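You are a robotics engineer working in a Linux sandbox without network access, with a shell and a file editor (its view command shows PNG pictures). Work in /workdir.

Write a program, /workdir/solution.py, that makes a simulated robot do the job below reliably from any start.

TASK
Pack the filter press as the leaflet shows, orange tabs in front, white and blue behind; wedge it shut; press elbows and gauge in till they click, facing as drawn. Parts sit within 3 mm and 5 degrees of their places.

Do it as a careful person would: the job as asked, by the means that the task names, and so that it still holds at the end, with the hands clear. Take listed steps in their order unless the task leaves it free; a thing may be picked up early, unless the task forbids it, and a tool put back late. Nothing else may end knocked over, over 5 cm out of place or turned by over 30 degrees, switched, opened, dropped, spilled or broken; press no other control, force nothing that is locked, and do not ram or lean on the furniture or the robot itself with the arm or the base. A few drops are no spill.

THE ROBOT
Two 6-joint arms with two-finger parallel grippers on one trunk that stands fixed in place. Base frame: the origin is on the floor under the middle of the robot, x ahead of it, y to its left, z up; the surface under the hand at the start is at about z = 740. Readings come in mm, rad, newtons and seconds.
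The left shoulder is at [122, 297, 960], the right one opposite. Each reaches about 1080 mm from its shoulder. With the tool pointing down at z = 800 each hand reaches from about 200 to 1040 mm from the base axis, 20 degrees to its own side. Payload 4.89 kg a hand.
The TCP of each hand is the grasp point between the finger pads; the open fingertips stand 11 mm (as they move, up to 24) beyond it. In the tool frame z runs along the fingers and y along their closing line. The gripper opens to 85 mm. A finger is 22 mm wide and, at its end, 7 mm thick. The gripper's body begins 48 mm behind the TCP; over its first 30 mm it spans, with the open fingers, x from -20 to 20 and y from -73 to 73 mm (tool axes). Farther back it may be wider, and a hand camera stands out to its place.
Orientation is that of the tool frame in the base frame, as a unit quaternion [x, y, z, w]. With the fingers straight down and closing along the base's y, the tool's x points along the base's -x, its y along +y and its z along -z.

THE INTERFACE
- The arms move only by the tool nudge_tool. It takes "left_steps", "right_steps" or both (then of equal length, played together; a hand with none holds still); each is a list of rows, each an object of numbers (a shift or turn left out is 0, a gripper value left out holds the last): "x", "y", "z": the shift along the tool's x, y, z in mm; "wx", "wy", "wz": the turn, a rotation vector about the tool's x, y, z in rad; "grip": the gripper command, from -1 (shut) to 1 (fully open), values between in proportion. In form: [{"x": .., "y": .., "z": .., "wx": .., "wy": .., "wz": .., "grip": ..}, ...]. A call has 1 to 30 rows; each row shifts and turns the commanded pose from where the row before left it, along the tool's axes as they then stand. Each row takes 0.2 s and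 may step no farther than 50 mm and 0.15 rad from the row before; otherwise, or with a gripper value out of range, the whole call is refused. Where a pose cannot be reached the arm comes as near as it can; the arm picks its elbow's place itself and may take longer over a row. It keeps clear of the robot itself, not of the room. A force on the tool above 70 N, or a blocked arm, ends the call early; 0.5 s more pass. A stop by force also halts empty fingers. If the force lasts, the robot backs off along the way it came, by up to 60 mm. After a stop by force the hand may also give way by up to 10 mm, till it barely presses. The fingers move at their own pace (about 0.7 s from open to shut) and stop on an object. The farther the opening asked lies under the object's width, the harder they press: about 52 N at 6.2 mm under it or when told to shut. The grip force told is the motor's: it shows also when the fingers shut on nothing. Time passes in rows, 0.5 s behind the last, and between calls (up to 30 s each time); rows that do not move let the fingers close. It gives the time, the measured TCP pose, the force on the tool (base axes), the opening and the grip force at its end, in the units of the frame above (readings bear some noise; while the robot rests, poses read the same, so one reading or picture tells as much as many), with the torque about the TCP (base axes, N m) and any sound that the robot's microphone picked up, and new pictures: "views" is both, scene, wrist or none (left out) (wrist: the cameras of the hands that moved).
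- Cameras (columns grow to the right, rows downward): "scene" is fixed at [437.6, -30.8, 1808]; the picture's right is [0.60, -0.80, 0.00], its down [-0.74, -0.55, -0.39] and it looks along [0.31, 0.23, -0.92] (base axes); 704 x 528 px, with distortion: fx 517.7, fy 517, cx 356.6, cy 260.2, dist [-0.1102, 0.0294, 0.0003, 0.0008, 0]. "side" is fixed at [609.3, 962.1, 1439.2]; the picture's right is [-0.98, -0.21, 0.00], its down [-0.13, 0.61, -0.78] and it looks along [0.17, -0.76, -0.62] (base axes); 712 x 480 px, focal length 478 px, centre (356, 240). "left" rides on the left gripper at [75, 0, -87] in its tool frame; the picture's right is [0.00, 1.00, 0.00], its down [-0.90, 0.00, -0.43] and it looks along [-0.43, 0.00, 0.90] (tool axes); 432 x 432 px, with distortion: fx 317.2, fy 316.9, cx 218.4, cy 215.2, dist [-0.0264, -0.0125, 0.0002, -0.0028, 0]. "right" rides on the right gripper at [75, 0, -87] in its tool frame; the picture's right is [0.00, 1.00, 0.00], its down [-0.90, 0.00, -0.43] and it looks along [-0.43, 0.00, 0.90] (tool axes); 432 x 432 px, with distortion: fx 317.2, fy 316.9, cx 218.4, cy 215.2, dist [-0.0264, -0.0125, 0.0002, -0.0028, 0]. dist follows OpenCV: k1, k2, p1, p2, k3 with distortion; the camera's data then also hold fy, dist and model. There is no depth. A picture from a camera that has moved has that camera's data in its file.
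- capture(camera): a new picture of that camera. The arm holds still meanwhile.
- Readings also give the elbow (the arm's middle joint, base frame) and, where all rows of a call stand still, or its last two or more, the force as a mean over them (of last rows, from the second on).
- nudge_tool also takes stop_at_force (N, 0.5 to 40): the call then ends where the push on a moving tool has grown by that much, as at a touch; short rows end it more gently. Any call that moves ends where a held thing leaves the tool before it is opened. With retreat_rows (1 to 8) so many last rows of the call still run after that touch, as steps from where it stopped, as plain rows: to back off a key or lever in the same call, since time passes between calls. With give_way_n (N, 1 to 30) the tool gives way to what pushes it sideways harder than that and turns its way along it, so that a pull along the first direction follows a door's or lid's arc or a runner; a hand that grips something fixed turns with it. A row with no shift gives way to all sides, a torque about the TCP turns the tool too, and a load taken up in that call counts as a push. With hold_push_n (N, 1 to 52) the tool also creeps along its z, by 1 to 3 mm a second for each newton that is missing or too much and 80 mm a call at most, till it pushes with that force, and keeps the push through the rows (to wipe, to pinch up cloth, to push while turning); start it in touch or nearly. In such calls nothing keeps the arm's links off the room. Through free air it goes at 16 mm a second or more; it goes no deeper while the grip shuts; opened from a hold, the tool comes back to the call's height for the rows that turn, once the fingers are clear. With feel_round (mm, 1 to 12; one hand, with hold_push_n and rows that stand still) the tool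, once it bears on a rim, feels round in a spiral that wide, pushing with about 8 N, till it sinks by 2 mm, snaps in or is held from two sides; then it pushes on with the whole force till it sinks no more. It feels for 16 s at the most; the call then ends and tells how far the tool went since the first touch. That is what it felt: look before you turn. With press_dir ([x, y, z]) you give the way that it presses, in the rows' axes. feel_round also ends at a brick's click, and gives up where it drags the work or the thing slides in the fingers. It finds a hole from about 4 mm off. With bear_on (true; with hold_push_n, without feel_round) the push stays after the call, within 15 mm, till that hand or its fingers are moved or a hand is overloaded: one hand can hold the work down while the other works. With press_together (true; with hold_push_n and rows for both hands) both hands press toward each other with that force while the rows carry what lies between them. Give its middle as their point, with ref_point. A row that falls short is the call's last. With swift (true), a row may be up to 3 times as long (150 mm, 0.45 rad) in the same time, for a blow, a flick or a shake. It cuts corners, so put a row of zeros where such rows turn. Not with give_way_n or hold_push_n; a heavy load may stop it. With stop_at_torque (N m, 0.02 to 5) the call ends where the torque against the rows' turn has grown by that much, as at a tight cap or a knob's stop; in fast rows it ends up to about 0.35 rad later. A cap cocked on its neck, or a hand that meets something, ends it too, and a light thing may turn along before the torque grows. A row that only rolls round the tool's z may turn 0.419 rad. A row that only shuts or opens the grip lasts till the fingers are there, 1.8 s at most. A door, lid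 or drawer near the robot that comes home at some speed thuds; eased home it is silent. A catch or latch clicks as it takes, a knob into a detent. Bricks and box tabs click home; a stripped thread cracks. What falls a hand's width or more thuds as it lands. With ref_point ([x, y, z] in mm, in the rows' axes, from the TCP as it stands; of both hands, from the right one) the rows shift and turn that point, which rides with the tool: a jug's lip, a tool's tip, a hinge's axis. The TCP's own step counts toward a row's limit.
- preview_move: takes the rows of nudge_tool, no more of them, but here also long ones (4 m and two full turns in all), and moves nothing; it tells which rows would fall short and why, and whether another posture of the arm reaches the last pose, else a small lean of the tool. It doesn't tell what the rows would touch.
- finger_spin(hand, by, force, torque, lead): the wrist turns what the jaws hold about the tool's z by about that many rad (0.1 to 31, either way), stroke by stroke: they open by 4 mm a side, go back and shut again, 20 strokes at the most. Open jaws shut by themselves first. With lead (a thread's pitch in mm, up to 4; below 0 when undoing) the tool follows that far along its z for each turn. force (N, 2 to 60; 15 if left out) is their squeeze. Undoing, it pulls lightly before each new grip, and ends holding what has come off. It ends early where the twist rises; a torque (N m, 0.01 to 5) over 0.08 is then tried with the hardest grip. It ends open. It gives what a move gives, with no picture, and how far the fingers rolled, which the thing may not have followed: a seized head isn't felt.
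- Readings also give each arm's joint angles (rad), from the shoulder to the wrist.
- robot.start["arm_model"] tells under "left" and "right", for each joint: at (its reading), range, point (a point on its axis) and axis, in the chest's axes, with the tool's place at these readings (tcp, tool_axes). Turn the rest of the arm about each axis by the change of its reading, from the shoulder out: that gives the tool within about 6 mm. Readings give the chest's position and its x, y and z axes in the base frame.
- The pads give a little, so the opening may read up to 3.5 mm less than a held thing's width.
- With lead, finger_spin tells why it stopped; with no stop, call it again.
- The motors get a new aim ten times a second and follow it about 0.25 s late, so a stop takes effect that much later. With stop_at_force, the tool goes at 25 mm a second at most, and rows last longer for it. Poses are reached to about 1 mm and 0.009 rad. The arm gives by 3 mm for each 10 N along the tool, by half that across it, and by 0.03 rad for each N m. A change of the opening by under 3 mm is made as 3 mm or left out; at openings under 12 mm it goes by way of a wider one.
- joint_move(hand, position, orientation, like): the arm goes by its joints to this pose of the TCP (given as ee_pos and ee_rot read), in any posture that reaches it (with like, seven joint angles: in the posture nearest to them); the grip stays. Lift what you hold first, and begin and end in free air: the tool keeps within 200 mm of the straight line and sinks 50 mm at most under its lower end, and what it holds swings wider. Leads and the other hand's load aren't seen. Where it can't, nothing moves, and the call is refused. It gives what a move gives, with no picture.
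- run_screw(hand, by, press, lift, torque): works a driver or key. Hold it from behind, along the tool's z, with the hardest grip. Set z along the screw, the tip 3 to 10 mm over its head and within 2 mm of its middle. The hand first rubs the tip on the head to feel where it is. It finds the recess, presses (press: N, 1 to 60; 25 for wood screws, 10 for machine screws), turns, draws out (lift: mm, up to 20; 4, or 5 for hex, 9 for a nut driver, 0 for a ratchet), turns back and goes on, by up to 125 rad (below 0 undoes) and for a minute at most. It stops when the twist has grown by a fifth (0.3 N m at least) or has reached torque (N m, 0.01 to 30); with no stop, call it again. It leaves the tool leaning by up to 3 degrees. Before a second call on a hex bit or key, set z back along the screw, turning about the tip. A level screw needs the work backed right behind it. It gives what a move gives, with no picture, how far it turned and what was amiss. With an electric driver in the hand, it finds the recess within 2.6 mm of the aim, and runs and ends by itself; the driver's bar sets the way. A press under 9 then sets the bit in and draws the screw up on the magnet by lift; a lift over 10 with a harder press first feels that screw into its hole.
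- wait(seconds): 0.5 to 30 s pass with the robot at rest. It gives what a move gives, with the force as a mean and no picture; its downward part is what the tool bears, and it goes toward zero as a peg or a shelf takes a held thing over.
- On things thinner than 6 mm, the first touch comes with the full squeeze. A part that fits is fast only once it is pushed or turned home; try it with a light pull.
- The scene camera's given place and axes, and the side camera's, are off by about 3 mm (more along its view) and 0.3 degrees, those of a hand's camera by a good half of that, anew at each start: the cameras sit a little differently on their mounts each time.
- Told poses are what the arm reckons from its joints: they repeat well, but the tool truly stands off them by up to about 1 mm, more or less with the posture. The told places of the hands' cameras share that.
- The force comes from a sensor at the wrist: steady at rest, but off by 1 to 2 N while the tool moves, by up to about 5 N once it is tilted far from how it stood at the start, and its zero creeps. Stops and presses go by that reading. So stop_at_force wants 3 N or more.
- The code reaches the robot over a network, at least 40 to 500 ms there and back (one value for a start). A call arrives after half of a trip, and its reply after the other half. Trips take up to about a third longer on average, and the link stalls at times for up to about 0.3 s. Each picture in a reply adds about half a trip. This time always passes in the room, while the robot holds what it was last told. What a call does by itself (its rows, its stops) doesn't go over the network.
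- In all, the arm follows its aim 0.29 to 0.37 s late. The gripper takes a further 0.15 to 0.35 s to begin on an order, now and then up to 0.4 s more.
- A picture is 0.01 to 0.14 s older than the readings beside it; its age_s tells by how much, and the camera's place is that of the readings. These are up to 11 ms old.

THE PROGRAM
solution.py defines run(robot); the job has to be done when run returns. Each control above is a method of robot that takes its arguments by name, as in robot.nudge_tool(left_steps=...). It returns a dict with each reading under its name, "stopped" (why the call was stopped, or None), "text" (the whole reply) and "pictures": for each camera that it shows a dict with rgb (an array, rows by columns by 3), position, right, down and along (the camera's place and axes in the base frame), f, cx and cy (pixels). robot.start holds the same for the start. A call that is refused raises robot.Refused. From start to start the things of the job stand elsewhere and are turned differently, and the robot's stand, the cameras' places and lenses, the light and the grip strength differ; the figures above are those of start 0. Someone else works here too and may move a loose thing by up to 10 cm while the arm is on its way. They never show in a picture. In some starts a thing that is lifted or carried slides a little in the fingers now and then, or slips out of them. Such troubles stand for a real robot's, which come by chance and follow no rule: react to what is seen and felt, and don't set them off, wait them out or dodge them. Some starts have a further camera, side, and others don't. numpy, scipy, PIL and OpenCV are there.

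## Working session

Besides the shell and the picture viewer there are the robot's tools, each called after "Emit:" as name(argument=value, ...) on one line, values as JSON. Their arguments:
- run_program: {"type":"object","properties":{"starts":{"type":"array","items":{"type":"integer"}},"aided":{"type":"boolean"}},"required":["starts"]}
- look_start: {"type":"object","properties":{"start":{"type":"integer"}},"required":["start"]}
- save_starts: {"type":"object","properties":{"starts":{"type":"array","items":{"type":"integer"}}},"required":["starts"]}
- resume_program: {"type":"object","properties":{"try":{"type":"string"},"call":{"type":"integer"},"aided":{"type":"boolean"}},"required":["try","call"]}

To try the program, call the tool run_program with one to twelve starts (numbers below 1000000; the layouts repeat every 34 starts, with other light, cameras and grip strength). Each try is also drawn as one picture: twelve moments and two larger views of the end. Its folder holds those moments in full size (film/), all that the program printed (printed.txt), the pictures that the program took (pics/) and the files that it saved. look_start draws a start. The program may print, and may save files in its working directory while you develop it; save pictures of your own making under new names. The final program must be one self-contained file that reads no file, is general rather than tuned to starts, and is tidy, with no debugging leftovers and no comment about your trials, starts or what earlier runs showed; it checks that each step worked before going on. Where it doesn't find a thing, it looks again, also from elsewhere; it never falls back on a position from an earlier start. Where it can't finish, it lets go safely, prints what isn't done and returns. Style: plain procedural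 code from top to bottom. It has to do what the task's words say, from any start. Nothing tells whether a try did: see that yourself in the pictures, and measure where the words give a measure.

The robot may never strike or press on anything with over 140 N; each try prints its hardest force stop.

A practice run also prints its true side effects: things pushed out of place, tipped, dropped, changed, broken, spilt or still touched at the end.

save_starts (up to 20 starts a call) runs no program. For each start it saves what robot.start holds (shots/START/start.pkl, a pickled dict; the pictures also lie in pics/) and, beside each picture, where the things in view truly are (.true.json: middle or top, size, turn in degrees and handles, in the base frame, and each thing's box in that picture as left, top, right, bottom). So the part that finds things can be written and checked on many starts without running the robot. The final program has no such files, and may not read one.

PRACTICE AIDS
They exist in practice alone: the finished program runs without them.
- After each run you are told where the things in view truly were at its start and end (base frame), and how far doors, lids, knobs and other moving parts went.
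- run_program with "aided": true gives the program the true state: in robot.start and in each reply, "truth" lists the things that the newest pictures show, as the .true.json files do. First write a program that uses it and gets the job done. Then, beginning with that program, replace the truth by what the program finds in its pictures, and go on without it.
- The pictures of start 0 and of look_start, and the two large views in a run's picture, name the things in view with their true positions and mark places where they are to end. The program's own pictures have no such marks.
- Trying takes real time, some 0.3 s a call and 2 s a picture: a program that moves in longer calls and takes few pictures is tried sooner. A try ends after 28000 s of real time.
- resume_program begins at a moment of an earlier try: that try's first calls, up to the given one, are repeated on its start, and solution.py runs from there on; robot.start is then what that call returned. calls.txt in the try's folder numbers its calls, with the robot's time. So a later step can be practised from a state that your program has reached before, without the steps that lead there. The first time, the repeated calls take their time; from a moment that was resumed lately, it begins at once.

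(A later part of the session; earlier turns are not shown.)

```bash
cd /workdir; ls; wc -l src/* solution.py; cat tmp/build.sh; cat src/p6*
```

```text
pics
runs
shots
solution.py
src
start0
tmp
   312 src/p1_geometry.py
   379 src/p2_vision.py
   310 src/p3_motion.py
   419 src/p4_looking.py
   292 src/p5_planning.py
   331 src/p6_handling.py
   143 src/p9_main.py
  2287 solution.py
  4473 total
#!/bin/bash
# build.sh [dev files...]
cd /workdir; cat src/p[0-9]_*.py "$@" > solution.py; python3 -m pyflakes solution.py 2>/dev/null; python3 -c "compile(open('solution.py').read(),'s','exec')"; wc -l solution.py
# ---------------------------------------------------------------- handling

def seat_pose(part, offset=(0, 0, 0)):
    return state["stand"]["pose"] @ shift(np.add(part["seat"], offset))


def misfit(part):
    """Distance and angle between a part and its seat."""
    return apart(part["pose"], seat_pose(part), part["shape"]["middle"])


def is_within(part, distance, degrees):
    return part["pose"] is not None and np.all(np.less(misfit(part), (distance, degrees)))


def tool_for(hand, pose):
    """Where the tool is when the part in it has this pose."""
    return pose @ inv(state["held"][hand][1])


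def grasp_now(hand):
    return dict(state["grasp"][hand], pose=inv(state["held"][hand][1]))


def can_seat(hand, part):
    slack = -1 if part["kind"] in PLATES else -3
    return state["grasp"][hand]["seats"] and can_place(hand, part, seat_pose(part), grasp_now(hand), slack)


def measure(hand, views):
    """See how the part sits in the fingers: it may have slid, swung between the pads or rolled."""
    part = state["held"][hand][0]
    before, axes = part["pose"], state["tool"][hand] @ shift((0, 0, 20)) @ turn(X, 90)
    flat = part["kind"] in PLATES or part["kind"] == "gauge" and state["grasp"][hand]["seats"]
    freedom = (3, 3, 0.6, 1, 1, 5) if flat else (3, 3, 0.8, 4, 4, 6)
    rolls = swings(before, (0,) if flat else range(-24, 25, 12))
    motions = [swing @ roll for swing in swings(axes, range(-24, 25, 8)) for roll in rolls]
    if track([part], views, freedom, 10, axes, motions) < SURE:
        part["pose"] = before
        views = more_views(part, views, len(views) + 1)
        score, fitted = track([part], views, freedom, 16, axes, motions), part["pose"]
        if score > SURE or rummage(part, views, carry(before, part["shape"]["middle"]), 25) < score + 0.05:
            part["pose"] = fitted
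        if agreement([part], views) < SURE - 0.1:
            part["pose"] = before
            raise Trouble(f"the {part['kind']} is not made out in the {hand} hand")
    hold(hand, part)


def recheck(part, view):
    """Correct the pose of a resting part, and of the things around it."""
    refresh(view)
    before = part["pose"]
    if part["kind"] not in PLATES or not part["on"]:
        score = track([part], [view], LYING, 10, None, swings(shift(middle(part)), (0, -15, 15)))
    elif part["on"] is state["stand"]:
        score = track([part], [view], HANGING, 10, hanging_axes(part))
    else:
        score = track_plate(part, [view])
    if score < SURE - 0.1:
        part["pose"] = before
        if part["on"] and not state["stocked"]:
            raise Mishap(f"the {part['kind']} is not made out where it was")
        lose(part, "is not where it was")


def approach(hand, part, grasp):
    """Bring the open hand up to a part and look at it. Returns whether it is still as the grasp was planned for."""
    park(OTHER[hand])
    before = part["pose"]
    try:
        travel(hand, before @ grasp["pose"] @ BACK, grasp["opening"])
        recheck(part, photograph(hand))
    except Trouble:
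        state["failures"].append((hand, grasp["pose"]))
        raise
    distance, degrees = apart(before, part["pose"], part["shape"]["middle"])
    return distance < 7 and degrees < 10 and room_to_come(hand, part, part["pose"], grasp) > 0


def close_on(hand, part, grasp):
    """Go in from close by, shut the fingers and feel whether the part is between them."""
    tool = part["pose"] @ grasp["pose"]
    slide(hand, tool @ shift((0, 0, -50)))
    if slide(hand, tool, 7) and apart(tool, state["tool"][hand])[0] > 3:
        problem = "met something on its way to"
    else:
        set_width(hand, 0)
        if abs(state["width"][hand] - grasp["width"]) < 3:
            state["grasp"][hand] = grasp
            hold(hand, part)
            return
        problem = "missed"
        set_width(hand, grasp["opening"])
    slide(hand, tool @ BACK)
    state["failures"].append((hand, grasp["pose"]))
    raise Trouble(f"the {hand} hand {problem} the {part['kind']}")


def let_go(hand):
    """Open the fingers a little and back off."""
    state["held"][hand] = None
    set_width(hand, state["grasp"][hand]["opening"])
    slide(hand, state["aim"][hand] @ BACK, 15)


def take(hand, part, grasp):
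    """Pick a part up. If it sticks, or weighs so much that something must hang on it, put it back.

    A fitting comes out of its socket with one short tug: a slow pull would lift the stand with it.
    """
    if not approach(hand, part, grasp):
        return
    before, unloaded, plate = part["pose"], state["load"][hand], part["kind"] in PLATES
    hung, plugged = plate and part["on"], not plate and is_within(part, 6, 180)
    close_on(hand, part, grasp)
    below = state["aim"][hand]
    path = not (hung or plugged) and way_out(hand, part, grasp_now(hand))
    path = path or steps(below, shift(Z * rise_of(part["kind"])) @ below, 5)
    part.update(on=None, clicked=False)
    stuck = send(hand, path[-1:] * 3) if plugged else send(hand, path, stop_at_force=15)
    heavy = state["load"][hand] - unloaded > 4 + 2 * (part["kind"] == "follower") + len(state["failures"]) / 2
    if stuck or heavy:
        send(hand, [*way_back(hand, path), below], stop_at_force=40 if plugged else 12)
        let_go(hand)
        state["failures"].append((hand, grasp["pose"]))
        if not plugged:
            lose(part, "does not come loose")
        part.update(pose=before, on=state["stand"], clicked=True)
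        raise Mishap(f"the {part['kind']} does not come out of its socket")
    if not hung:
        measure(hand, [photograph(hand)])


def hand_over(hand, part, takers):
    """Pass the part to the other hand, in the first of these grasps that works. Returns whether there is a way to."""
    other = OTHER[hand]
    meetings = ((meeting_pose(hand, part, grasp_now(hand), grasp), grasp) for _, grasp in itertools.islice(takers, 3))
    pose, grasp = next((meeting for meeting in meetings if meeting[0] is not None), (None, None))
    if pose is None:
        return False
    travel(hand, tool_for(hand, pose))
    travel(other, part["pose"] @ grasp["pose"] @ BACK, grasp["opening"])
    measure(hand, [photograph(hand), photograph(other)])
    astray, _ = apart(part["pose"] @ grasp["pose"] @ BACK, state["aim"][other])
    if hands_fit(grasp_now(hand), grasp, 0.3) and astray < 30:
        close_on(other, part, grasp)
        let_go(hand)
        measure(other, [photograph(hand), photograph(other)])
    return True


def regrasp(hand, part):
    """Work toward a grasp that seats the part: through the other hand, or by way of a resting place."""
    giver, goal = grasp_now(hand), seat_pose(part)
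    if hand_over(hand, part, taking_grasps(giver, seating_grasps(OTHER[hand], part, goal), (2.5, 1))):
        return
    rest = best_rest(hand, part, [giver], goal, 0.5)
    if rest is None:
        holds = ranked((grasp["cost"], grasp) for grasp in grasps_of(part["kind"]) if not grasp["seats"])
        seating = seating_grasps(hand, part, goal)
        relays = (option for option in taking_grasps(giver, holds) if any(taking_grasps(option[1], seating)))
        if hand_over(hand, part, relays):
            return
        rest = next(resting_places(hand, part, [giver], 0.5), None)
        if rest is None and hand_over(hand, part, taking_grasps(giver, holds, (2.5, 1))):
            return
    put_down(hand, part, rest)


def lower(hand, pose, force):
    """Let the held part down to a pose. If it meets something on the way, lift it again."""
    above, part = state["aim"][hand], state["held"][hand][0]
    if slide(hand, tool_for(hand, pose), force) and part["pose"][2, 3] > pose[2, 3] + 4.5:
        slide(hand, above)
        raise Mishap(f"the {part['kind']} met something on its way down")


def hover(hand, part, base, place):
    """Bring the part to a place in the frame of a thing, and correct that by what the cameras see of both.

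    A fitting hides its stem from the camera of its own hand, so the other hand looks from the side.
    """
    park(OTHER[hand])
    for _ in range(3):
        travel(hand, tool_for(hand, base["pose"] @ place))
        views = [photograph(hand)]
        refresh(views[0])
        if part["kind"] not in PLATES and base is state["stand"]:
            views += [aligned(view) for view in more_views(part, views, 2)[1:]]
        measure(hand, views)
        goal = tool_for(hand, base["pose"] @ place)
        distance, degrees = apart(goal, state["aim"][hand])
        if distance < 12 and degrees < 5:
            other = gripper(state["tool"][OTHER[hand]], 85)
            if clearance(hand, [goal, shift(Z * -50) @ goal], 35, [other], None, other["pose"]).min() < 8:
                park(OTHER[hand])
            slide(hand, goal)
            return
    raise Trouble(f"the {part['kind']} does not sit still in the {hand} hand")


def put_down(hand, part, rest):
    """Put the part in a resting place: in a rack or on bare table."""
    if rest is None:
        raise NoWay(f"there is no place to put the {part['kind']} down")
    rack, pose, _ = rest
    base = rack or dict(pose=np.eye(4))
    place = inv(base["pose"]) @ pose
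    hover(hand, part, base, shift(Z * rise_of(part["kind"])) @ place)
    lower(hand, base["pose"] @ shift(Z * 0.5) @ place, 6)
    let_go(hand)
    part.update(pose=base["pose"] @ place, on=rack)


def hang(hand, plate):
    """Let a plate down onto the rails a little behind the pack and slide it up; the wedge goes straight in."""
    stand, wedge = state["stand"], plate["kind"] == "wedge"
    pack = [one for one in with_riders(stand) if one["kind"] in PLATES]
    lag = max([0] + [carry(inv(seat_pose(one)), middle(one))[0] for one in pack])
    gap = 0 if wedge else 5 + lag * (lag > 2)
    hover(hand, plate, stand, shift(np.add(plate["seat"], (gap, 0, rise_of(plate["kind"])))))
    if not can_seat(hand, plate):
        return
    if wedge:
        lower(hand, seat_pose(plate, (0, 0, -2)), 25)
    else:
        lower(hand, seat_pose(plate, (gap, 0, 0.5)), 8)
        slide(hand, shift(stand["pose"][:3, 0] * -(gap + 1.5)) @ state["aim"][hand], 12, 1.5)
    let_go(hand)
    plate.update(pose=seat_pose(plate), on=stand)
    if gap > 5:
        put(pack, [seat_pose(one) for one in pack])


def push_down(hand, *forces, **options):
    """Bear straight down with these forces, one after the other."""
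    for force in forces:
        down = list(map(float, -state["aim"][hand][2, :3]))
        send(hand, [state["aim"][hand]] * 12, hold_push_n=force, press_dir=down, **options)


def turn_true(hand, part):
    """See whether an elbow has rolled between the pads on its way into the socket, and turn it back."""
    before = part["pose"]
    if track([part], [photograph(hand)], PLUGGED, 2, None, swings(before, (0, -10, 10))) < SURE:
        part["pose"] = before
    hold(hand, part)
    yaw = np.degrees(rotation_vector(inv(seat_pose(part)) @ part["pose"])[2])
    if abs(yaw) > 3:
        slide(hand, turn(Z, -yaw, seat_pose(part)[:3, 3]) @ state["aim"][hand])


def press_in(hand, part):
    """Feel a fitting into its socket and press until it clicks; let go only if it stands in the socket."""
    hover(hand, part, state["stand"], shift(np.add(part["seat"], (0, 0, 25))))
    if not can_seat(hand, part):
        return
    above, clicks, goal = state["aim"][hand], state["clicks"], seat_pose(part)
    slide(hand, tool_for(hand, goal), 6, 2)
    push_down(hand, 10)
    if part["pose"][2, 3] > goal[2, 3] + 4.5:
        push_down(hand, 10, feel_round=4)
        if state["clicks"] == clicks and part["kind"].endswith("elbow"):
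            turn_true(hand, part)
    if state["clicks"] == clicks and part["pose"][2, 3] < goal[2, 3] + 4.5:
        push_down(hand, 52, 2)
    part["clicked"] = state["clicks"] > clicks
    if not part["clicked"]:
        carried, part["pose"] = state["held"][hand], goal
        hold(hand, part)
        views = [aligned(view) for view in more_views(part, [photograph(hand)], 2)]
        if track([part], views, PLUGGED, 2, None, swings(goal, (0, -10, 10))) < SURE or not is_within(part, 6, 15):
            state["held"][hand] = carried
            if not slide(hand, above, 18, 1.5):
                raise Trouble(f"the {part['kind']} did not go into its socket")
    let_go(hand)
    part.update(pose=goal, on=state["stand"])


def check(part):
    """Measure a part in the stand from close by. Returns whether it is seen there."""
    plate, before, points = part["kind"] in PLATES, part["pose"], top_points([part])
    views = []
    for hand in HANDS:
        view = dict(state["lens"][hand], pose=state["tool"][hand] @ state["lens"][hand]["pose"], hands=[])
        if norm(view["pose"][:3, 3] - middle(part)) < 330 and in_sight(view, points, [part]).mean() > 0.3:
            views.append(photograph(hand))
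    for count in (1, 2) if plate else (2, 3):
        part["pose"] = before
        views = more_views(part, views, count)
        if not views:
            return False
        refresh(views[0])
        before = part["pose"]
        seen = [views[0], *map(aligned, views[1:])]
        if plate:
            score = track([part], seen, HANGING, 10, hanging_axes(part))
        else:
            score = track([part], seen, PLUGGED, 3, None, swings(before, range(-30, 31, 10)))
        if score > SURE and is_within(part, 2, 2.5):
            break
    if score < SURE - 0.1:
        part["pose"] = before
    return score >= SURE - 0.1


def adjust(part):
    """Set a part right that is not quite home: shift a plate, or press a fitting with the fingertips."""
    options = [(cost, hand, grasp) for hand in HANDS for cost, grasp in seating_grasps(hand, part, part["pose"])[:1]]
    if not options:
        raise NoWay(f"no hand gets at the {part['kind']} in the stand")
    _, hand, grasp = ranked(options)[0]
    if not approach(hand, part, grasp):
        return
    if part["kind"] in PLATES:
        close_on(hand, part, grasp)
        slide(hand, tool_for(hand, seat_pose(part, (0, 0, -2 if part["kind"] == "wedge" else 0.3))), 15, 1)
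        let_go(hand)
    else:
        tool = part["pose"] @ grasp["pose"]
        tool[:3, 3] = carry(part["pose"], Z * part["shape"]["high"][2]) - tool[:3, 2] * fingertip(0)
        above, clicks = shift(Z * 20) @ tool, state["clicks"]
        send(hand, steps(state["aim"][hand], above) + [above] * 5, 0)
        slide(hand, shift(Z * -6) @ tool, 6, 2)
        push_down(hand, 52, 2)
        slide(hand, above)
        part["clicked"] = state["clicks"] > clicks
    part["pose"] = seat_pose(part)
```

```bash
cd /workdir; cat src/p3* src/p9*
```

```text
# ---------------------------------------------------------------- arms

def read_arm(start, hand):
    """The six turning joints of an arm and its tool in the base frame, as they stand at the start."""
    model = start["arm_model"][hand]
    chest = pointing(start["chest axes"][2], start["chest axes"][1], start["chest position"])
    real = norm(model["axis"], axis=1) > 0.5
    return dict(at=np.array(model["at"])[real], limits=np.array(model["range"])[real],
                axes=unit(np.array(model["axis"])[real] @ chest[:3, :3].T), points=carry(chest, model["point"])[real],
                tool=chest @ pointing(model["tool_axes"][2], model["tool_axes"][1], model["tcp"]))


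def angle_about(axis, a, b):
    return np.arctan2((np.cross(a, b) * axis).sum(-1), (a * b).sum(-1) - (a * axis).sum(-1) * (b * axis).sum(-1))


def spun(axis, angles):
    return Rotation.from_rotvec(np.outer(angles, axis))


def solve_arm(hand, poses):
    """For poses of the tool: the joint angles, whether the arm gets there, and the middles of its joints."""
    arm = state["arms"][hand]
    axes, points = arm["axes"], arm["points"]
    side = axes[1]
    motion = np.asarray(poses) @ inv(arm["tool"])
    home = points[5] + axes[5] * ((points[4] - points[5]) @ axes[5])
    wrist = motion[:, :3, :3] @ home + motion[:, :3, 3] - points[0]
    offset = (home - points[0]) @ side
    radial = np.sqrt(np.maximum((wrist[:, :2] ** 2).sum(1) - offset ** 2, 0))
    outward = unit((home - points[0] - offset * side) * (1, 1, 0))
    pan = angle_about(axes[0], np.outer(radial, outward) + offset * side, wrist)
    back = spun(axes[0], -pan)
    last = back.apply(motion[:, :3, :3] @ axes[5])
    link = unit(np.cross(side, last)) * np.sign(np.cross(side, axes[5]) @ axes[4])
    corner = back.apply(wrist) + points[0] - link * ((home - points[4]) @ axes[4])
    upper, fore, span = (v - np.multiply.outer(v @ side, side) for v in
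                         (points[2] - points[1], points[4] - points[2], corner - points[1]))
    cosine = ((span ** 2).sum(1) - upper @ upper - fore @ fore) / (2 * norm(upper) * norm(fore))
    bend = np.arccos(cosine.clip(-1, 1)) - angle_about(side, upper, fore)
    lift = angle_about(side, upper + spun(side, bend).apply(fore), span)
    pitch = angle_about(side, axes[4], link)
    joints = arm["at"] + np.column_stack([
        pan, lift, bend * np.sign(axes[2] @ side), (pitch - lift - bend) * np.sign(axes[3] @ side),
        angle_about(link, spun(side, pitch).apply(axes[5]), last),
        angle_about(last, link, back.apply(motion[:, :3, :3] @ axes[4]))])
    centre = arm["limits"].mean(1)
    joints = (joints - centre + np.pi) % (2 * np.pi) - np.pi + centre
    reached = (abs(joints - centre) < np.ptp(arm["limits"], axis=1) / 2 - 0.06).all(1)
    reached &= (cosine < np.cos(0.22)) & (radial > 230) & (abs(last @ side) < 0.95)
    elbow = points[1] + spun(side, lift).apply(points[2] - points[1])
    forearm = corner + side * ((points[3] - points[4]) @ side)
    middles = [points[1] + 0 * elbow, points[1] + spun(side, lift).apply(upper), elbow, forearm, corner]
    middles = [back.inv().apply(spot - points[0]) for spot in middles] + [wrist]
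    return joints, reached, np.stack(middles, 1) + points[0]


def arm_balls(middles):
    """Balls of ARM_RADIUS that cover the arm's links."""
    shares = [(0, 1, 0.4), (0, 1, 0.7), (0, 1, 1), *((2, 3, share) for share in np.linspace(0, 1, 6)),
              (3, 4, 0.5), (3, 4, 1), (4, 5, 1)]
    return np.stack([middles[:, a] * (1 - share) + middles[:, b] * share for a, b, share in shares], 1)


def gaps(points, radii, things):
    """How far each ball stays from the things and the table; more than 20 is not told."""
    result = np.minimum(points[:, 2] - state["table"] - radii, 20)
    low, high = (points - radii[:, None]).min(0), (points + radii[:, None]).max(0)
    for thing in things:
        shape, doubt = thing["shape"], thing.get("doubt", 0)
        centre = middle(thing)
        if norm(centre - centre.clip(low, high)) < norm(shape["high"] - shape["low"]) / 2 + doubt + 20:
            local = carry(inv(thing["pose"]), points)
            near = np.flatnonzero(np.maximum(shape["low"] - local, local - shape["high"]).max(1) < radii + doubt + 20)
            if len(near):
                result[near] = np.minimum(result[near], depth(shape, local[near]) - radii[near] - doubt)
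    return result


def berths(hull, berth):
    """The room that each point of a gripper keeps: none at the fingertips, the whole berth at the wrist."""
    return berth * np.clip(-hull[:, 2] / 100, 0, 1)


def clearance(hand, poses, width, things, load=None, other_arm=None, berth=WIDE_BERTH):
    """For each pose of the tool: how far hand, arm and load stay from the things; far below 0 out of reach."""
    poses = np.asarray(poses)
    _, reached, middles = solve_arm(hand, poses)
    if not reached.all():
        return np.where(reached, 20.0, -999.0)
    local = gripper(None, width)["shape"]["hull"]
    radii = berths(local, berth)
    if load is not None:
        local, radii = np.vstack([local, load]), np.r_[radii, np.zeros(len(load))]
    balls = arm_balls(middles)
    points = np.concatenate([local @ poses[:, :3, :3].transpose(0, 2, 1) + poses[:, None, :3, 3], balls], 1)
    radii = np.tile(np.r_[radii, np.full(balls.shape[1], ARM_RADIUS)], len(poses))
    points = points.reshape(-1, 3)
    result = gaps(points, radii, things)
    if other_arm is not None:
        theirs = arm_balls(solve_arm(OTHER[hand], [other_arm])[2])[0]
        result = np.minimum(result, cdist(points, theirs).min(1) - radii - ARM_RADIUS)
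    return result.reshape(len(poses), -1).min(1)


def free_leg(hand, start, goal):
    """Poses on the straight line from start to goal, turning as the joints would, so that none runs out."""
    arm = state["arms"][hand]
    ends = solve_arm(hand, [start, goal])[0] - arm["at"]

    def sample(count):
        shares = np.linspace(0, 1, count + 1)
        turned = Rotation.identity()
        for axis, (first, last) in zip(arm["axes"], ends.T):
            turned = turned * spun(axis, first + (last - first) * shares)
        poses = np.tile(start, (count + 1, 1, 1))
        poses[:, :3, :3] = turned.as_matrix() @ arm["tool"][:3, :3]
        poses[:, :3, 3] += np.outer(shares, (goal - start)[:3, 3])
        return poses

    rough = sample(12)
    most = np.degrees(norm(rotation_vector(inv(rough[:-1]) @ rough[1:]), axis=1).max())
    return [*sample(int(max(apart(start, goal)[0] / 21, 12 * most / 3.8)) + 1)[1:-1], goal]


def surroundings(hand):
    """What a hand has to keep clear of now."""
    held = [state["held"][hand][0]] if state["held"][hand] else []
    return others(*held) + [gripper(state["tool"][OTHER[hand]], state["width"][OTHER[hand]])]


def route(hand, goal, width):
    """A free way for the tool from where it is to the goal, if need be one that is tight near its ends; or None."""
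    start, things = state["aim"][hand], surroundings(hand)
    load = state["held"][hand] and carry(state["held"][hand][1], state["held"][hand][0]["shape"]["hull"])
    base = state["arms"][hand]["points"][0]

    def room(poses):
        return np.minimum.reduce([clearance(hand, poses, opening, things, load, state["tool"][OTHER[hand]])
                                  for opening in {width, state["width"][hand]}])

    def raised(pose, height, inward):
        rise = max(0, state["table"] + height - pose[2, 3])
        return shift(unit((base - pose[:3, 3]) * (1, 1, 0)) * inward + Z * rise) @ pose

    def margin(path, most, growth):
        ends = (min(at_end, most + 2) - 2 + growth * norm(path[:, :3, 3] - end[:3, 3], axis=1)
                for at_end, end in ((at_start, start), (at_goal, goal)))
        return np.minimum(np.minimum(*ends), 10)

    at_start, at_goal, tight = room([start])[0], room([goal])[0], None
    if at_goal < 0:
        return None
    ways = [[]] + [[raised(start, height, inward * a), raised(goal, height, inward * b)]
                   for inward in (0, 70, 160) for height in (200, 270, 340, 420)
                   for a, b in ([(1, 1), (0, 1), (1, 0)] if inward else [(0, 0)])]
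    ways[5:5] = [[start @ BACK, *way, goal @ BACK] for way in ways[1:4]]
    upright = shift(unit((goal[:3, 3] + start[:3, 3]) / 2 * (1, 1, 0)) * 560 + Z * (state["table"] + 330))
    ways += [[way[0], upright @ turn(Z, yaw) @ turn(Y, 180), way[1]]
             for way in ways[1:5] + ways[8:14] for yaw in (0, 90, -90)]
    for stops in ways:
        if stops and not solve_arm(hand, stops)[1].all():
            continue
        stops = [start, *stops, goal]
        path = np.array([pose for a, b in zip(stops, stops[1:]) for pose in free_leg(hand, a, b)])
        joints, reached, _ = solve_arm(hand, path)
        reached[:2] |= at_start < -900
        if not reached.all() or abs(np.diff(joints, axis=0)).max(initial=0) > 0.45:
            continue
        left = room(path)
        if (left >= margin(path, 10, 0.1)).all():
            return list(path[(len(path) - 1) % 2::2])
        if tight is None and (left >= margin(path, 2, 0.04)).all():
            tight = list(path)
    return tight


# ---------------------------------------------------------------- moving

def note(reply):
    """Take in the readings of a reply."""
    state["views"] = {}
    for hand in HANDS:
        tool = shift(reply[hand + "_ee_pos"])
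        tool[:3, :3] = Rotation.from_quat(reply[hand + "_ee_rot"]).as_matrix()
        state["tool"][hand], state["width"][hand] = tool, round(reply[hand + "_width"])
        state["load"][hand] = -reply[hand + "_ft_force"][2]
        if state["held"][hand]:
            part, in_hand = state["held"][hand]
            part["pose"] = tool @ in_hand
    return reply


def hold(hand, part):
    state["held"][hand] = part, inv(state["tool"][hand]) @ part["pose"]


def holder(part):
    return next((hand for hand in HANDS if state["held"][hand] and state["held"][hand][0] is part), None)


def lose(part, why):
    """Forget where a part is."""
    if holder(part):
        state["held"][holder(part)] = None
    part.update(last=part["pose"], pose=None, on=None)
    raise Mishap(f"the {part['kind']} {why}")


def row_for(move):
    return dict(zip(("x", "y", "z", "wx", "wy", "wz"), map(float, [*move[:3, 3], *rotation_vector(move)])))


def send(hand, path, width=None, **options):
    """Move the tool through the poses. Returns why it stopped, or None."""
    for first in range(0, len(path), 29):
        poses = [state["aim"][hand], *steps(state["aim"][hand], path[first], 49, 8.4), *path[first + 1:first + 29]]
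        rows = [row_for(inv(a) @ b) for a, b in zip(poses, poses[1:])]
        if width is not None and first == 0:
            rows[0]["grip"] = float(np.clip(width / 42.5 - 1, -1, 1))
        try:
            reply = note(state["robot"].nudge_tool(**{hand + "_steps": rows}, **options))
        except state["robot"].Refused as refusal:
            raise Trouble(f"a move was refused: {refusal}")
        state["clicks"] += "snap" in reply["text"] or "click" in reply["text"]
        tool, stopped = state["tool"][hand], reply["stopped"]
        distance, degrees = apart(poses[-1], tool)
        if stopped and "row's line" in stopped:
            line = [pose for a, b in zip(poses, poses[1:]) for pose in [a, *steps(a, b, 0.3)]]
            state["aim"][hand] = min(line, key=lambda pose: sum(apart(pose, tool)))
        elif stopped or "hold_push_n" in options:
            state["aim"][hand] = tool
        elif norm(reply[hand + "_ft_force"]) > 4.5 and distance < 25 or distance < 1.4 and degrees < 0.8:
            state["aim"][hand] = poses[-1]
        else:
            state["aim"][hand] = tool
            stopped = "the arm fell short" if distance > 12 or degrees > 6 else None
        for who, load in state["held"].items():
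            if load and (state["width"][who] < 5 or who == hand and "left the tool" in (stopped or "")):
                lose(load[0], "slipped out of the fingers")
        if stopped:
            return stopped
    return None


def set_width(hand, width):
    send(hand, [state["aim"][hand]], width)


def slide(hand, goal, force=None, length=20.0):
    """Go straight to the goal, with a force at most. Returns why it stopped, or None."""
    if force:
        return send(hand, steps(state["aim"][hand], goal, min(length, 5), 3), stop_at_force=force)
    return send(hand, steps(state["aim"][hand], goal, length) + [goal])


def way_back(hand, path):
    """The poses of a path that the tool has passed, the latest first."""
    return path[:np.argmin([sum(apart(pose, state["aim"][hand])) for pose in path])][::-1]


def follow(hand, path, width=None):
    """Go along a free way. Returns whether the hand got to its end; an arm that falls short backs off a little."""
    state["parked"][hand] = False
    stopped = send(hand, path + path[-1:] * 2, width)
    if stopped == "the arm fell short":
        send(hand, way_back(hand, path)[:2])
    elif stopped:
        raise Mishap(f"the {hand} arm was stopped: {stopped}")
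    return not stopped


def travel(hand, goal, width=None):
    """Go to the goal through free air; the other arm makes room if it has to."""
    other = OTHER[hand]
    for _ in range(3):
        path = route(hand, goal, state["width"][hand] if width is None else width)
        if path and follow(hand, path, width):
            return
        if not state["parked"][other] and not state["held"][other]:
            park(other)
        elif not path:
            break
    raise NoWay(f"there is no free way for the {hand} hand")


def park(hand):
    """Put an arm high up at its own side, out of the other's way and out of the scene camera's sight."""
    if state["parked"][hand]:
        return
    side = 1 if hand == "left" else -1
    base = state["arms"][hand]["points"][0] * (1, 1, 0) + Z * (state["table"] + 370)
    options = [shift(base) @ turn(Z, side * swing) @ shift((reach, 0, 0)) @ turn(Z, yaw) @ turn(Y, 180)
               for swing, reach in ((50, 340), (25, 350), (0, 380)) for yaw in (0, 90, -90)]
    joints, reached, _ = solve_arm(hand, [state["aim"][hand], *options])
    for index in np.argsort(abs(joints[1:, 5] - joints[0, 5]) + 4 * (np.arange(len(options)) // 3)):
        path = reached[1 + index] and route(hand, options[index], state["width"][hand])
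        if path and follow(hand, path):
            state["parked"][hand] = True
            return
    raise NoWay(f"the {hand} arm cannot be parked")


def park_free_hands():
    for hand in (*HANDS, "left"):
        if not state["held"][hand]:
            with contextlib.suppress(NoWay):
                park(hand)


# ---------------------------------------------------------------- the job

def begin_afresh():
    """For the next part: no stock taken yet, no arm that found no way, no failed grasps, and all steps left."""
    state.update(stocked=False, detours=0, failures=[], patience=26)


def start_up(robot):
    """Take in the arms as they stand, and calibrate the hands' cameras."""
    world.clear()
    state.update(robot=robot, table=TABLE, top=None, random=np.random.default_rng(0), gains={}, clicks=0)
    # For each hand: its measured pose, opening and load, what it holds and how, its arm and its camera.
    state.update(tool={}, width={}, load={}, held=dict.fromkeys(HANDS), grasp={}, parked=dict.fromkeys(HANDS, False),
                 arms={hand: read_arm(robot.start, hand) for hand in HANDS},
                 lens={hand: dict(score=-1) for hand in HANDS})
    begin_afresh()
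    note(robot.start)
    state["aim"] = dict(state["tool"])
    for hand in HANDS:
        calibrate(hand, robot.start["pictures"][hand])


def survey():
    """Find all that the job needs, and all that is in its way."""
    kinds = ("stand", "leaflet", "full frame rack", "full plate rack", "bar", "red elbow", "blue elbow", "gauge")
    things = [new_thing(kind) for kind in kinds]
    world.extend(things)
    state["stand"] = things[0]
    find(things)
    for thing in things:
        if thing["pose"] is None and size_of(thing) < 100:
            find_part(thing)
        elif thing["pose"] is None and thing["kind"] not in ("bar", "leaflet"):
            raise Trouble(f"the {thing['kind']} is not found")


def part_for(seat):
    return next((thing for thing in world if thing["seat"] == seat), None)


def is_home(part, strict):
    """Whether a part sits in its seat; strictly, with room for the error of measuring."""
    if part["kind"] in PLATES:
        return not holder(part) and (is_within(part, 2.3, 2.7) if strict else is_within(part, 3, 5))
    return part["clicked"] and is_within(part, 4, 4 if strict else 5)


def advance(kind, seat):
    """Take the next step that brings a part of this kind to its seat. Returns whether it is there."""
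    part, goal = part_for(seat), state["stand"]["pose"] @ shift(seat)
    hand = part and holder(part)
    if hand and can_seat(hand, part):
        (hang if kind in PLATES else press_in)(hand, part)
    elif hand:
        regrasp(hand, part)
    elif part and not part["redo"] and is_within(part, 8, 35):
        part["on"] = state["stand"]
        if not check(part):
            lose(part, "is not in its seat")
        if is_home(part, part["tries"] < 2):
            return True
        part["tries"] += 1
        part["redo"] = part["clicked"] or part["tries"] % 4 == 0
        if not part["redo"] and is_within(part, 8, 35):
            adjust(part)
    else:
        parts = [part] if part else [thing for thing in others() if thing["kind"] == kind and not thing["seat"]]
        pick = pick_to_seat(parts, goal) or pick_to_rest(parts, goal)
        if not pick and not state["stocked"]:
            raise Mishap(f"no hand gets at the {kind}")
        pick = pick or tight_pick(parts[0])
        if not pick:
            state["patience"] -= 6
            lose(parts[0], "cannot be picked up")
        pick[1].update(seat=seat, redo=False)
        take(*pick)
    return False


def install(kind, seat):
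    """Bring a part of this kind to its seat, and put up with what goes wrong on the way."""
    begin_afresh()
    upset = False
    while state["patience"] > 0:
        state["patience"] -= 1
        lost = [thing for thing in world if thing["pose"] is None and "last" in thing]
        for part in lost:
            find_part(part)
        try:
            if upset:
                upset, state["stocked"] = False, True
                take_stock()
            if advance(kind, seat):
                return
        except Trouble as trouble:
            print(f"Trying again: {trouble}.")
            upset = isinstance(trouble, Mishap)
            if isinstance(trouble, NoWay):
                state["detours"] += 1
                with contextlib.suppress(Trouble):
                    park_free_hands()
    raise Trouble(f"the {kind} does not get to its place")


def final_check():
    """Measure all parts once more, and set right what the later steps have shifted."""
    for _, seat in SEATS:
        part = part_for(seat)
        with contextlib.suppress(Trouble):
            if check(part) and not is_home(part, False) and not part["clicked"] and is_within(part, 8, 35):
                adjust(part)
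                check(part)


def free_hands():
    """Put down what a hand still holds, and move both arms clear."""
    for hand in HANDS:
        try:
            if state["held"][hand]:
                part = state["held"][hand][0]
                put_down(hand, part, next(resting_places(hand, part, [grasp_now(hand)], 0.5), None))
        except Trouble:
            with contextlib.suppress(Trouble):
                slide(hand, shift(Z * (state["table"] - state["aim"][hand][2, 3])) @ state["aim"][hand], 5)
                if state["held"][hand]:
                    let_go(hand)
    with contextlib.suppress(Trouble):
        park_free_hands()


def run(robot):
    start_up(robot)
    try:
        survey()
        for kind, seat in SEATS:
            install(kind, seat)
        final_check()
    except Trouble as trouble:
        print(f"Giving up: {trouble}.")
    undone = [f"{kind} (part {number})" for number, (kind, seat) in enumerate(SEATS, 1)
              if not (part_for(seat) and is_home(part_for(seat), False))]
    free_hands()
    print("Not in place: " + ", ".join(undone) + "." if undone else "The press is packed, wedged and fitted.")
```

```bash
cd /workdir; ls runs | tail -5; ls runs/023* | head -20; cat tmp/lg.sh; cat tmp/ed.py
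```

```text
023_start223
023_start226
023_start229
023_start232
023_start235
runs/023_start205:
calls.txt
dev.pkl
film
film.png
log.txt
pics
printed.txt
solution.py

runs/023_start206:
calls.txt
dev.pkl
film
film.png
log.txt
pics
printed.txt
solution.py

#!/bin/bash
# lg.sh RUN:START FROMCALL TOCALL [width]
r=${1%:*}; s=${1#*:}; f=$(printf "/workdir/runs/%03d_start%s/log.txt" $r $s)
awk -v a=$2 -v b=$3 '{c=substr($0,2,index($0,"]"))+0; if(c>=a&&c<=b)print}' $f | sed -E 's/^\[ *([0-9]+) +[0-9]+s +[0-9]+c\] */\1 /; s/; the commanded pose.*//; s/stopped in row ([0-9]+) \([a-z]+ hand\):/STOP\1/; s/the force on the tool changed by as much as was asked/force/; s/the (left|right) tool went since the first touch:/went/; s/'"'"'//g; s/stop_at_force/saf/; s/ -> .* z \[.*\]$//; s/it sank and bears again, or is held from two sides/sank/' | grep -v "^[0-9]* photo\|^[0-9]* look pts\|track bar\|rack \[" | cut -c1-${4:-170}
def sub(f,a,b,n=1):
    f='/workdir/src/'+[x for x in __import__('os').listdir('/workdir/src') if x.startswith(f)][0]
    s=open(f).read(); assert s.count(a)>=1,(f,a); assert n==0 or s.count(a)==n,(f,a,s.count(a)); open(f,'w').write(s.replace(a,b))
def put(f,start,end,text):
    """replace from 'start' up to 'end' (None: the end of file)"""
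    f='/workdir/src/'+[x for x in __import__('os').listdir('/workdir/src') if x.startswith(f)][0]
    s=open(f).read(); a=s.index(start); b=len(s) if end is None else s.index(end,a+(start!=end))
    open(f,'w').write(s[:a]+text.strip('\n')+'\n\n\n'+s[b:])
```

```bash
cd /workdir; grep -n "hold_push" runs/023_start205/log.txt | cut -c1-260 | head -30; grep -n "70 N\|above 70\|force limit" runs/023_start205/log.txt | cut -c1-300 | head; cat runs/023_start205/printed.txt | tail -12 | cut -c1-200
```

```text
603:[252   657s   27c]    > right 12 {'hold_push_n': 10} [611.0, 39.8, 848.9] F [1.4, -1.2, 10.0] w 16.8
604:[253   660s   27c]    > right 12 {'hold_push_n': 52} [611.4, 39.8, 835.5] F [-7.3, -7.8, 52.1] w 16.8 heard: snap
605:[254   664s   27c]    > right 12 {'hold_push_n': 2} [611.4, 39.7, 835.6] F [4.8, 0.4, 0.2] w 16.8
667:[288   749s   31c]    > right 12 {'hold_push_n': 10} [647.3, 77.2, 849.8] F [0.3, 0.8, -1.0] w 16.8
668:[289   752s   31c]    > right 12 {'hold_push_n': 52} [648.0, 77.4, 835.6] F [-2.9, -2.4, 4.4] w 16.8 stopped in row 12 (right hand): the force on the tool passed its limit at 70 N (the readings are from after the stop); the commanded pose is now the measur
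669:[290   755s   31c]    > right 12 {'hold_push_n': 2} [648.0, 77.4, 835.6] F [-3.5, -2.5, 3.2] w 16.8
696:[303   787s   32c]    > left 12 {'hold_push_n': 52} [646.5, 78.5, 861.3] F [-11.9, 6.2, 51.0] w 0.0
697:[304   790s   32c]    > left 12 {'hold_push_n': 2} [646.7, 78.5, 861.7] F [0.4, 0.5, 2.8] w 0.0
717:[313   812s   33c]    > left 12 {'hold_push_n': 52} [646.5, 78.4, 861.7] F [-11.7, 6.4, 50.9] w 0.0
718:[314   815s   33c]    > left 12 {'hold_push_n': 2} [646.7, 78.4, 862.1] F [0.6, 0.4, 2.2] w 0.0
738:[323   838s   33c]    > left 12 {'hold_push_n': 52} [646.6, 78.2, 861.5] F [-11.5, 5.7, 51.2] w 0.0
739:[324   841s   33c]    > left 12 {'hold_push_n': 2} [646.7, 78.2, 861.8] F [0.5, -0.1, 2.5] w 0.0
778:[343   882s   35c]    > left 12 {'hold_push_n': 10} [645.7, 78.0, 847.9] F [-2.3, 1.0, 11.1] w 16.8
779:[344   885s   35c]    > left 12 {'hold_push_n': 52} [647.3, 76.7, 835.0] F [-6.5, 4.1, 51.9] w 16.8 heard: snap
780:[345   889s   35c]    > left 12 {'hold_push_n': 2} [647.3, 76.7, 835.0] F [5.8, -1.8, 2.2] w 16.8
844:[380   979s   38c]    > left 12 {'hold_push_n': 10} [657.6, 32.9, 902.3] F [-0.4, -2.2, 9.1] w 16.0
845:[381   982s   38c]    > left 12 {'hold_push_n': 52} [658.4, 31.9, 895.1] F [-8.8, -1.4, 48.0] w 16.0 heard: snap
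846:[382   985s   38c]    > left 12 {'hold_push_n': 2} [658.5, 31.9, 895.1] F [0.0, -6.3, 1.1] w 16.0
668:[289   752s   31c]    > right 12 {'hold_push_n': 52} [648.0, 77.4, 835.6] F [-2.9, -2.4, 4.4] w 16.8 stopped in row 12 (right hand): the force on the tool passed its limit at 70 N (the readings are from after the stop); the commanded pose is now the measured one
The press is packed, wedged and fitted.
w1.0/0.1 o0.3/0.3 b0.5/0.2 o0.7/0.5 w0.9/0.5 o0.6/0.5 b1.1/0.5 o0.7/0.4 w1.1/0.5 o0.6/0.4 b0.5/0.2 f0.6/0.2 w0.6/0.3 r0.4/1.0 b0.2/0.2**** g0.2/0.4
```

```bash
cd /workdir; sed -n 655,680p runs/023_start205/log.txt | cut -c1-260; echo; grep -h "hold_push_n': 10}" runs/023_start*/log.txt runs/019_start*/log.txt | sed -E 's/.*F \[([^]]*)\].*/\1/' | awk -F, '{print $3}' | sort -n | tr '\n' ' '; echo; grep -h "hold_push_n': 52}" runs/023_start*/log.txt runs/019_start*/log.txt runs/017_start*/log.txt | grep -c "limit"; grep -h "hold_push_n': 52}" runs/023_start*/log.txt runs/019_start*/log.txt runs/017_start*/log.txt | wc -l
```

```text
[280   727s   30c]    > left 20  [278.7, 680.3, 1109.2] F [0.2, -0.1, -0.5] w 30.4
[281   731s   30c]    > right 18  [647.6, 77.8, 873.0] F [0.0, 0.4, -0.1] w 16.8
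[282   731s   30c]   photo right
[282   731s   30c]   #185 track bar [v282] 0.83 moved [0.2, 0.1, -0.0] [-0.0, -0.0, -0.1] -> [638.4, 248.1, 739.9] yaw 89.9 z [-0.0, 0.0, 1.0]
[282   731s   30c]   look pts 204.49 [blue elbow] [v282]
[283   736s   30c]     > left 18  [627.2, 185.5, 898.6] F [0.7, 0.0, -1.4] w 85.2
[284   736s   30c]    photo left
[284   736s   30c]      aligned v284 [-0.4, 0.5, 0.3]
[284   736s   31c]   #186 track blue elbow [v282,v100284] 0.78 moved [-0.1, -0.3, 0.1] [-0.4, -1.0, 0.8] -> [647.2, 78.3, 836.6] yaw -41.4 z [-0.01, 0.02, 1.0]
[285   741s   31c]    > left 18  [278.8, 680.3, 1108.9] F [0.3, -0.3, -0.9] w 85.2
[286   742s   31c]    > right 2  [647.7, 77.4, 872.0] F [-0.3, 0.4, -0.2] w 16.8
[287   745s   31c]    > right 13 {'stop_at_force': 6} [647.4, 77.1, 854.5] F [-0.5, -0.1, -0.4] w 16.8 stopped in row 13 (right hand): the force on the tool changed by as much as was asked; the commanded pose now lies on the row's line, as far along as the too
[288   749s   31c]    > right 12 {'hold_push_n': 10} [647.3, 77.2, 849.8] F [0.3, 0.8, -1.0] w 16.8
[289   752s   31c]    > right 12 {'hold_push_n': 52} [648.0, 77.4, 835.6] F [-2.9, -2.4, 4.4] w 16.8 stopped in row 12 (right hand): the force on the tool passed its limit at 70 N (the readings are from after the stop); the commanded pose is now the measured o
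[290   755s   31c]    > right 12 {'hold_push_n': 2} [648.0, 77.4, 835.6] F [-3.5, -2.5, 3.2] w 16.8
[291   755s   31c]   photo right
[291   755s   31c]   look pts 204.49 [blue elbow] [v291]
[292   760s   31c]     > left 18  [625.3, 184.2, 875.4] F [0.9, 0.0, -1.2] w 85.2
[293   760s   31c]    photo left
[293   760s   31c]      aligned v291 [-0.3, -0.1, 0.1]
[293   760s   31c]      aligned v293 [-0.3, 0.3, 0.2]
[293   760s   31c]   #187 track blue elbow [v100291,v100293] 0.81 moved [0.0, 0.4, 0.9] [-0.1, -0.0, -0.9] -> [646.2, 78.6, 811.6] yaw -43.2 z [0.0, 0.0, 1.0]
[294   762s   31c]    > right 1  [648.0, 77.4, 835.6] F [0.3, 0.2, -0.1] w 30.4 heard: snap
[295   766s   31c]    > right 14 {'stop_at_force': 15} [648.7, 76.7, 899.7] F [0.1, 0.3, -0.6] w 30.4
[295   766s   31c]  check blue elbow
[296   766s   31c]   photo left

 -1.0  8.2  8.2  8.3  8.4  8.4  8.5  8.5  8.5  8.6  8.8  8.8  8.8  8.9  8.9  8.9  9.0  9.1  9.1  9.3  9.3  9.3  9.3  9.3  9.4  9.5  9.5  9.5  9.5  9.6  9.6  9.6  9.6  9.7  9.7  9.7  9.7  9.8  9.8  9.8  9.8  9.9  9.9  9.9  10.0  10.0  10.0  10.0  10.0  10.0  10.0  10.1  10.1  10.1  10.1  10.2  10.2  10.3  10.3  10.4  10.5  10.5  10.6  10.6  10.7  10.7  10.8  11.0  11.0  11.1  11.2  11.2  11.3 
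1
93
```

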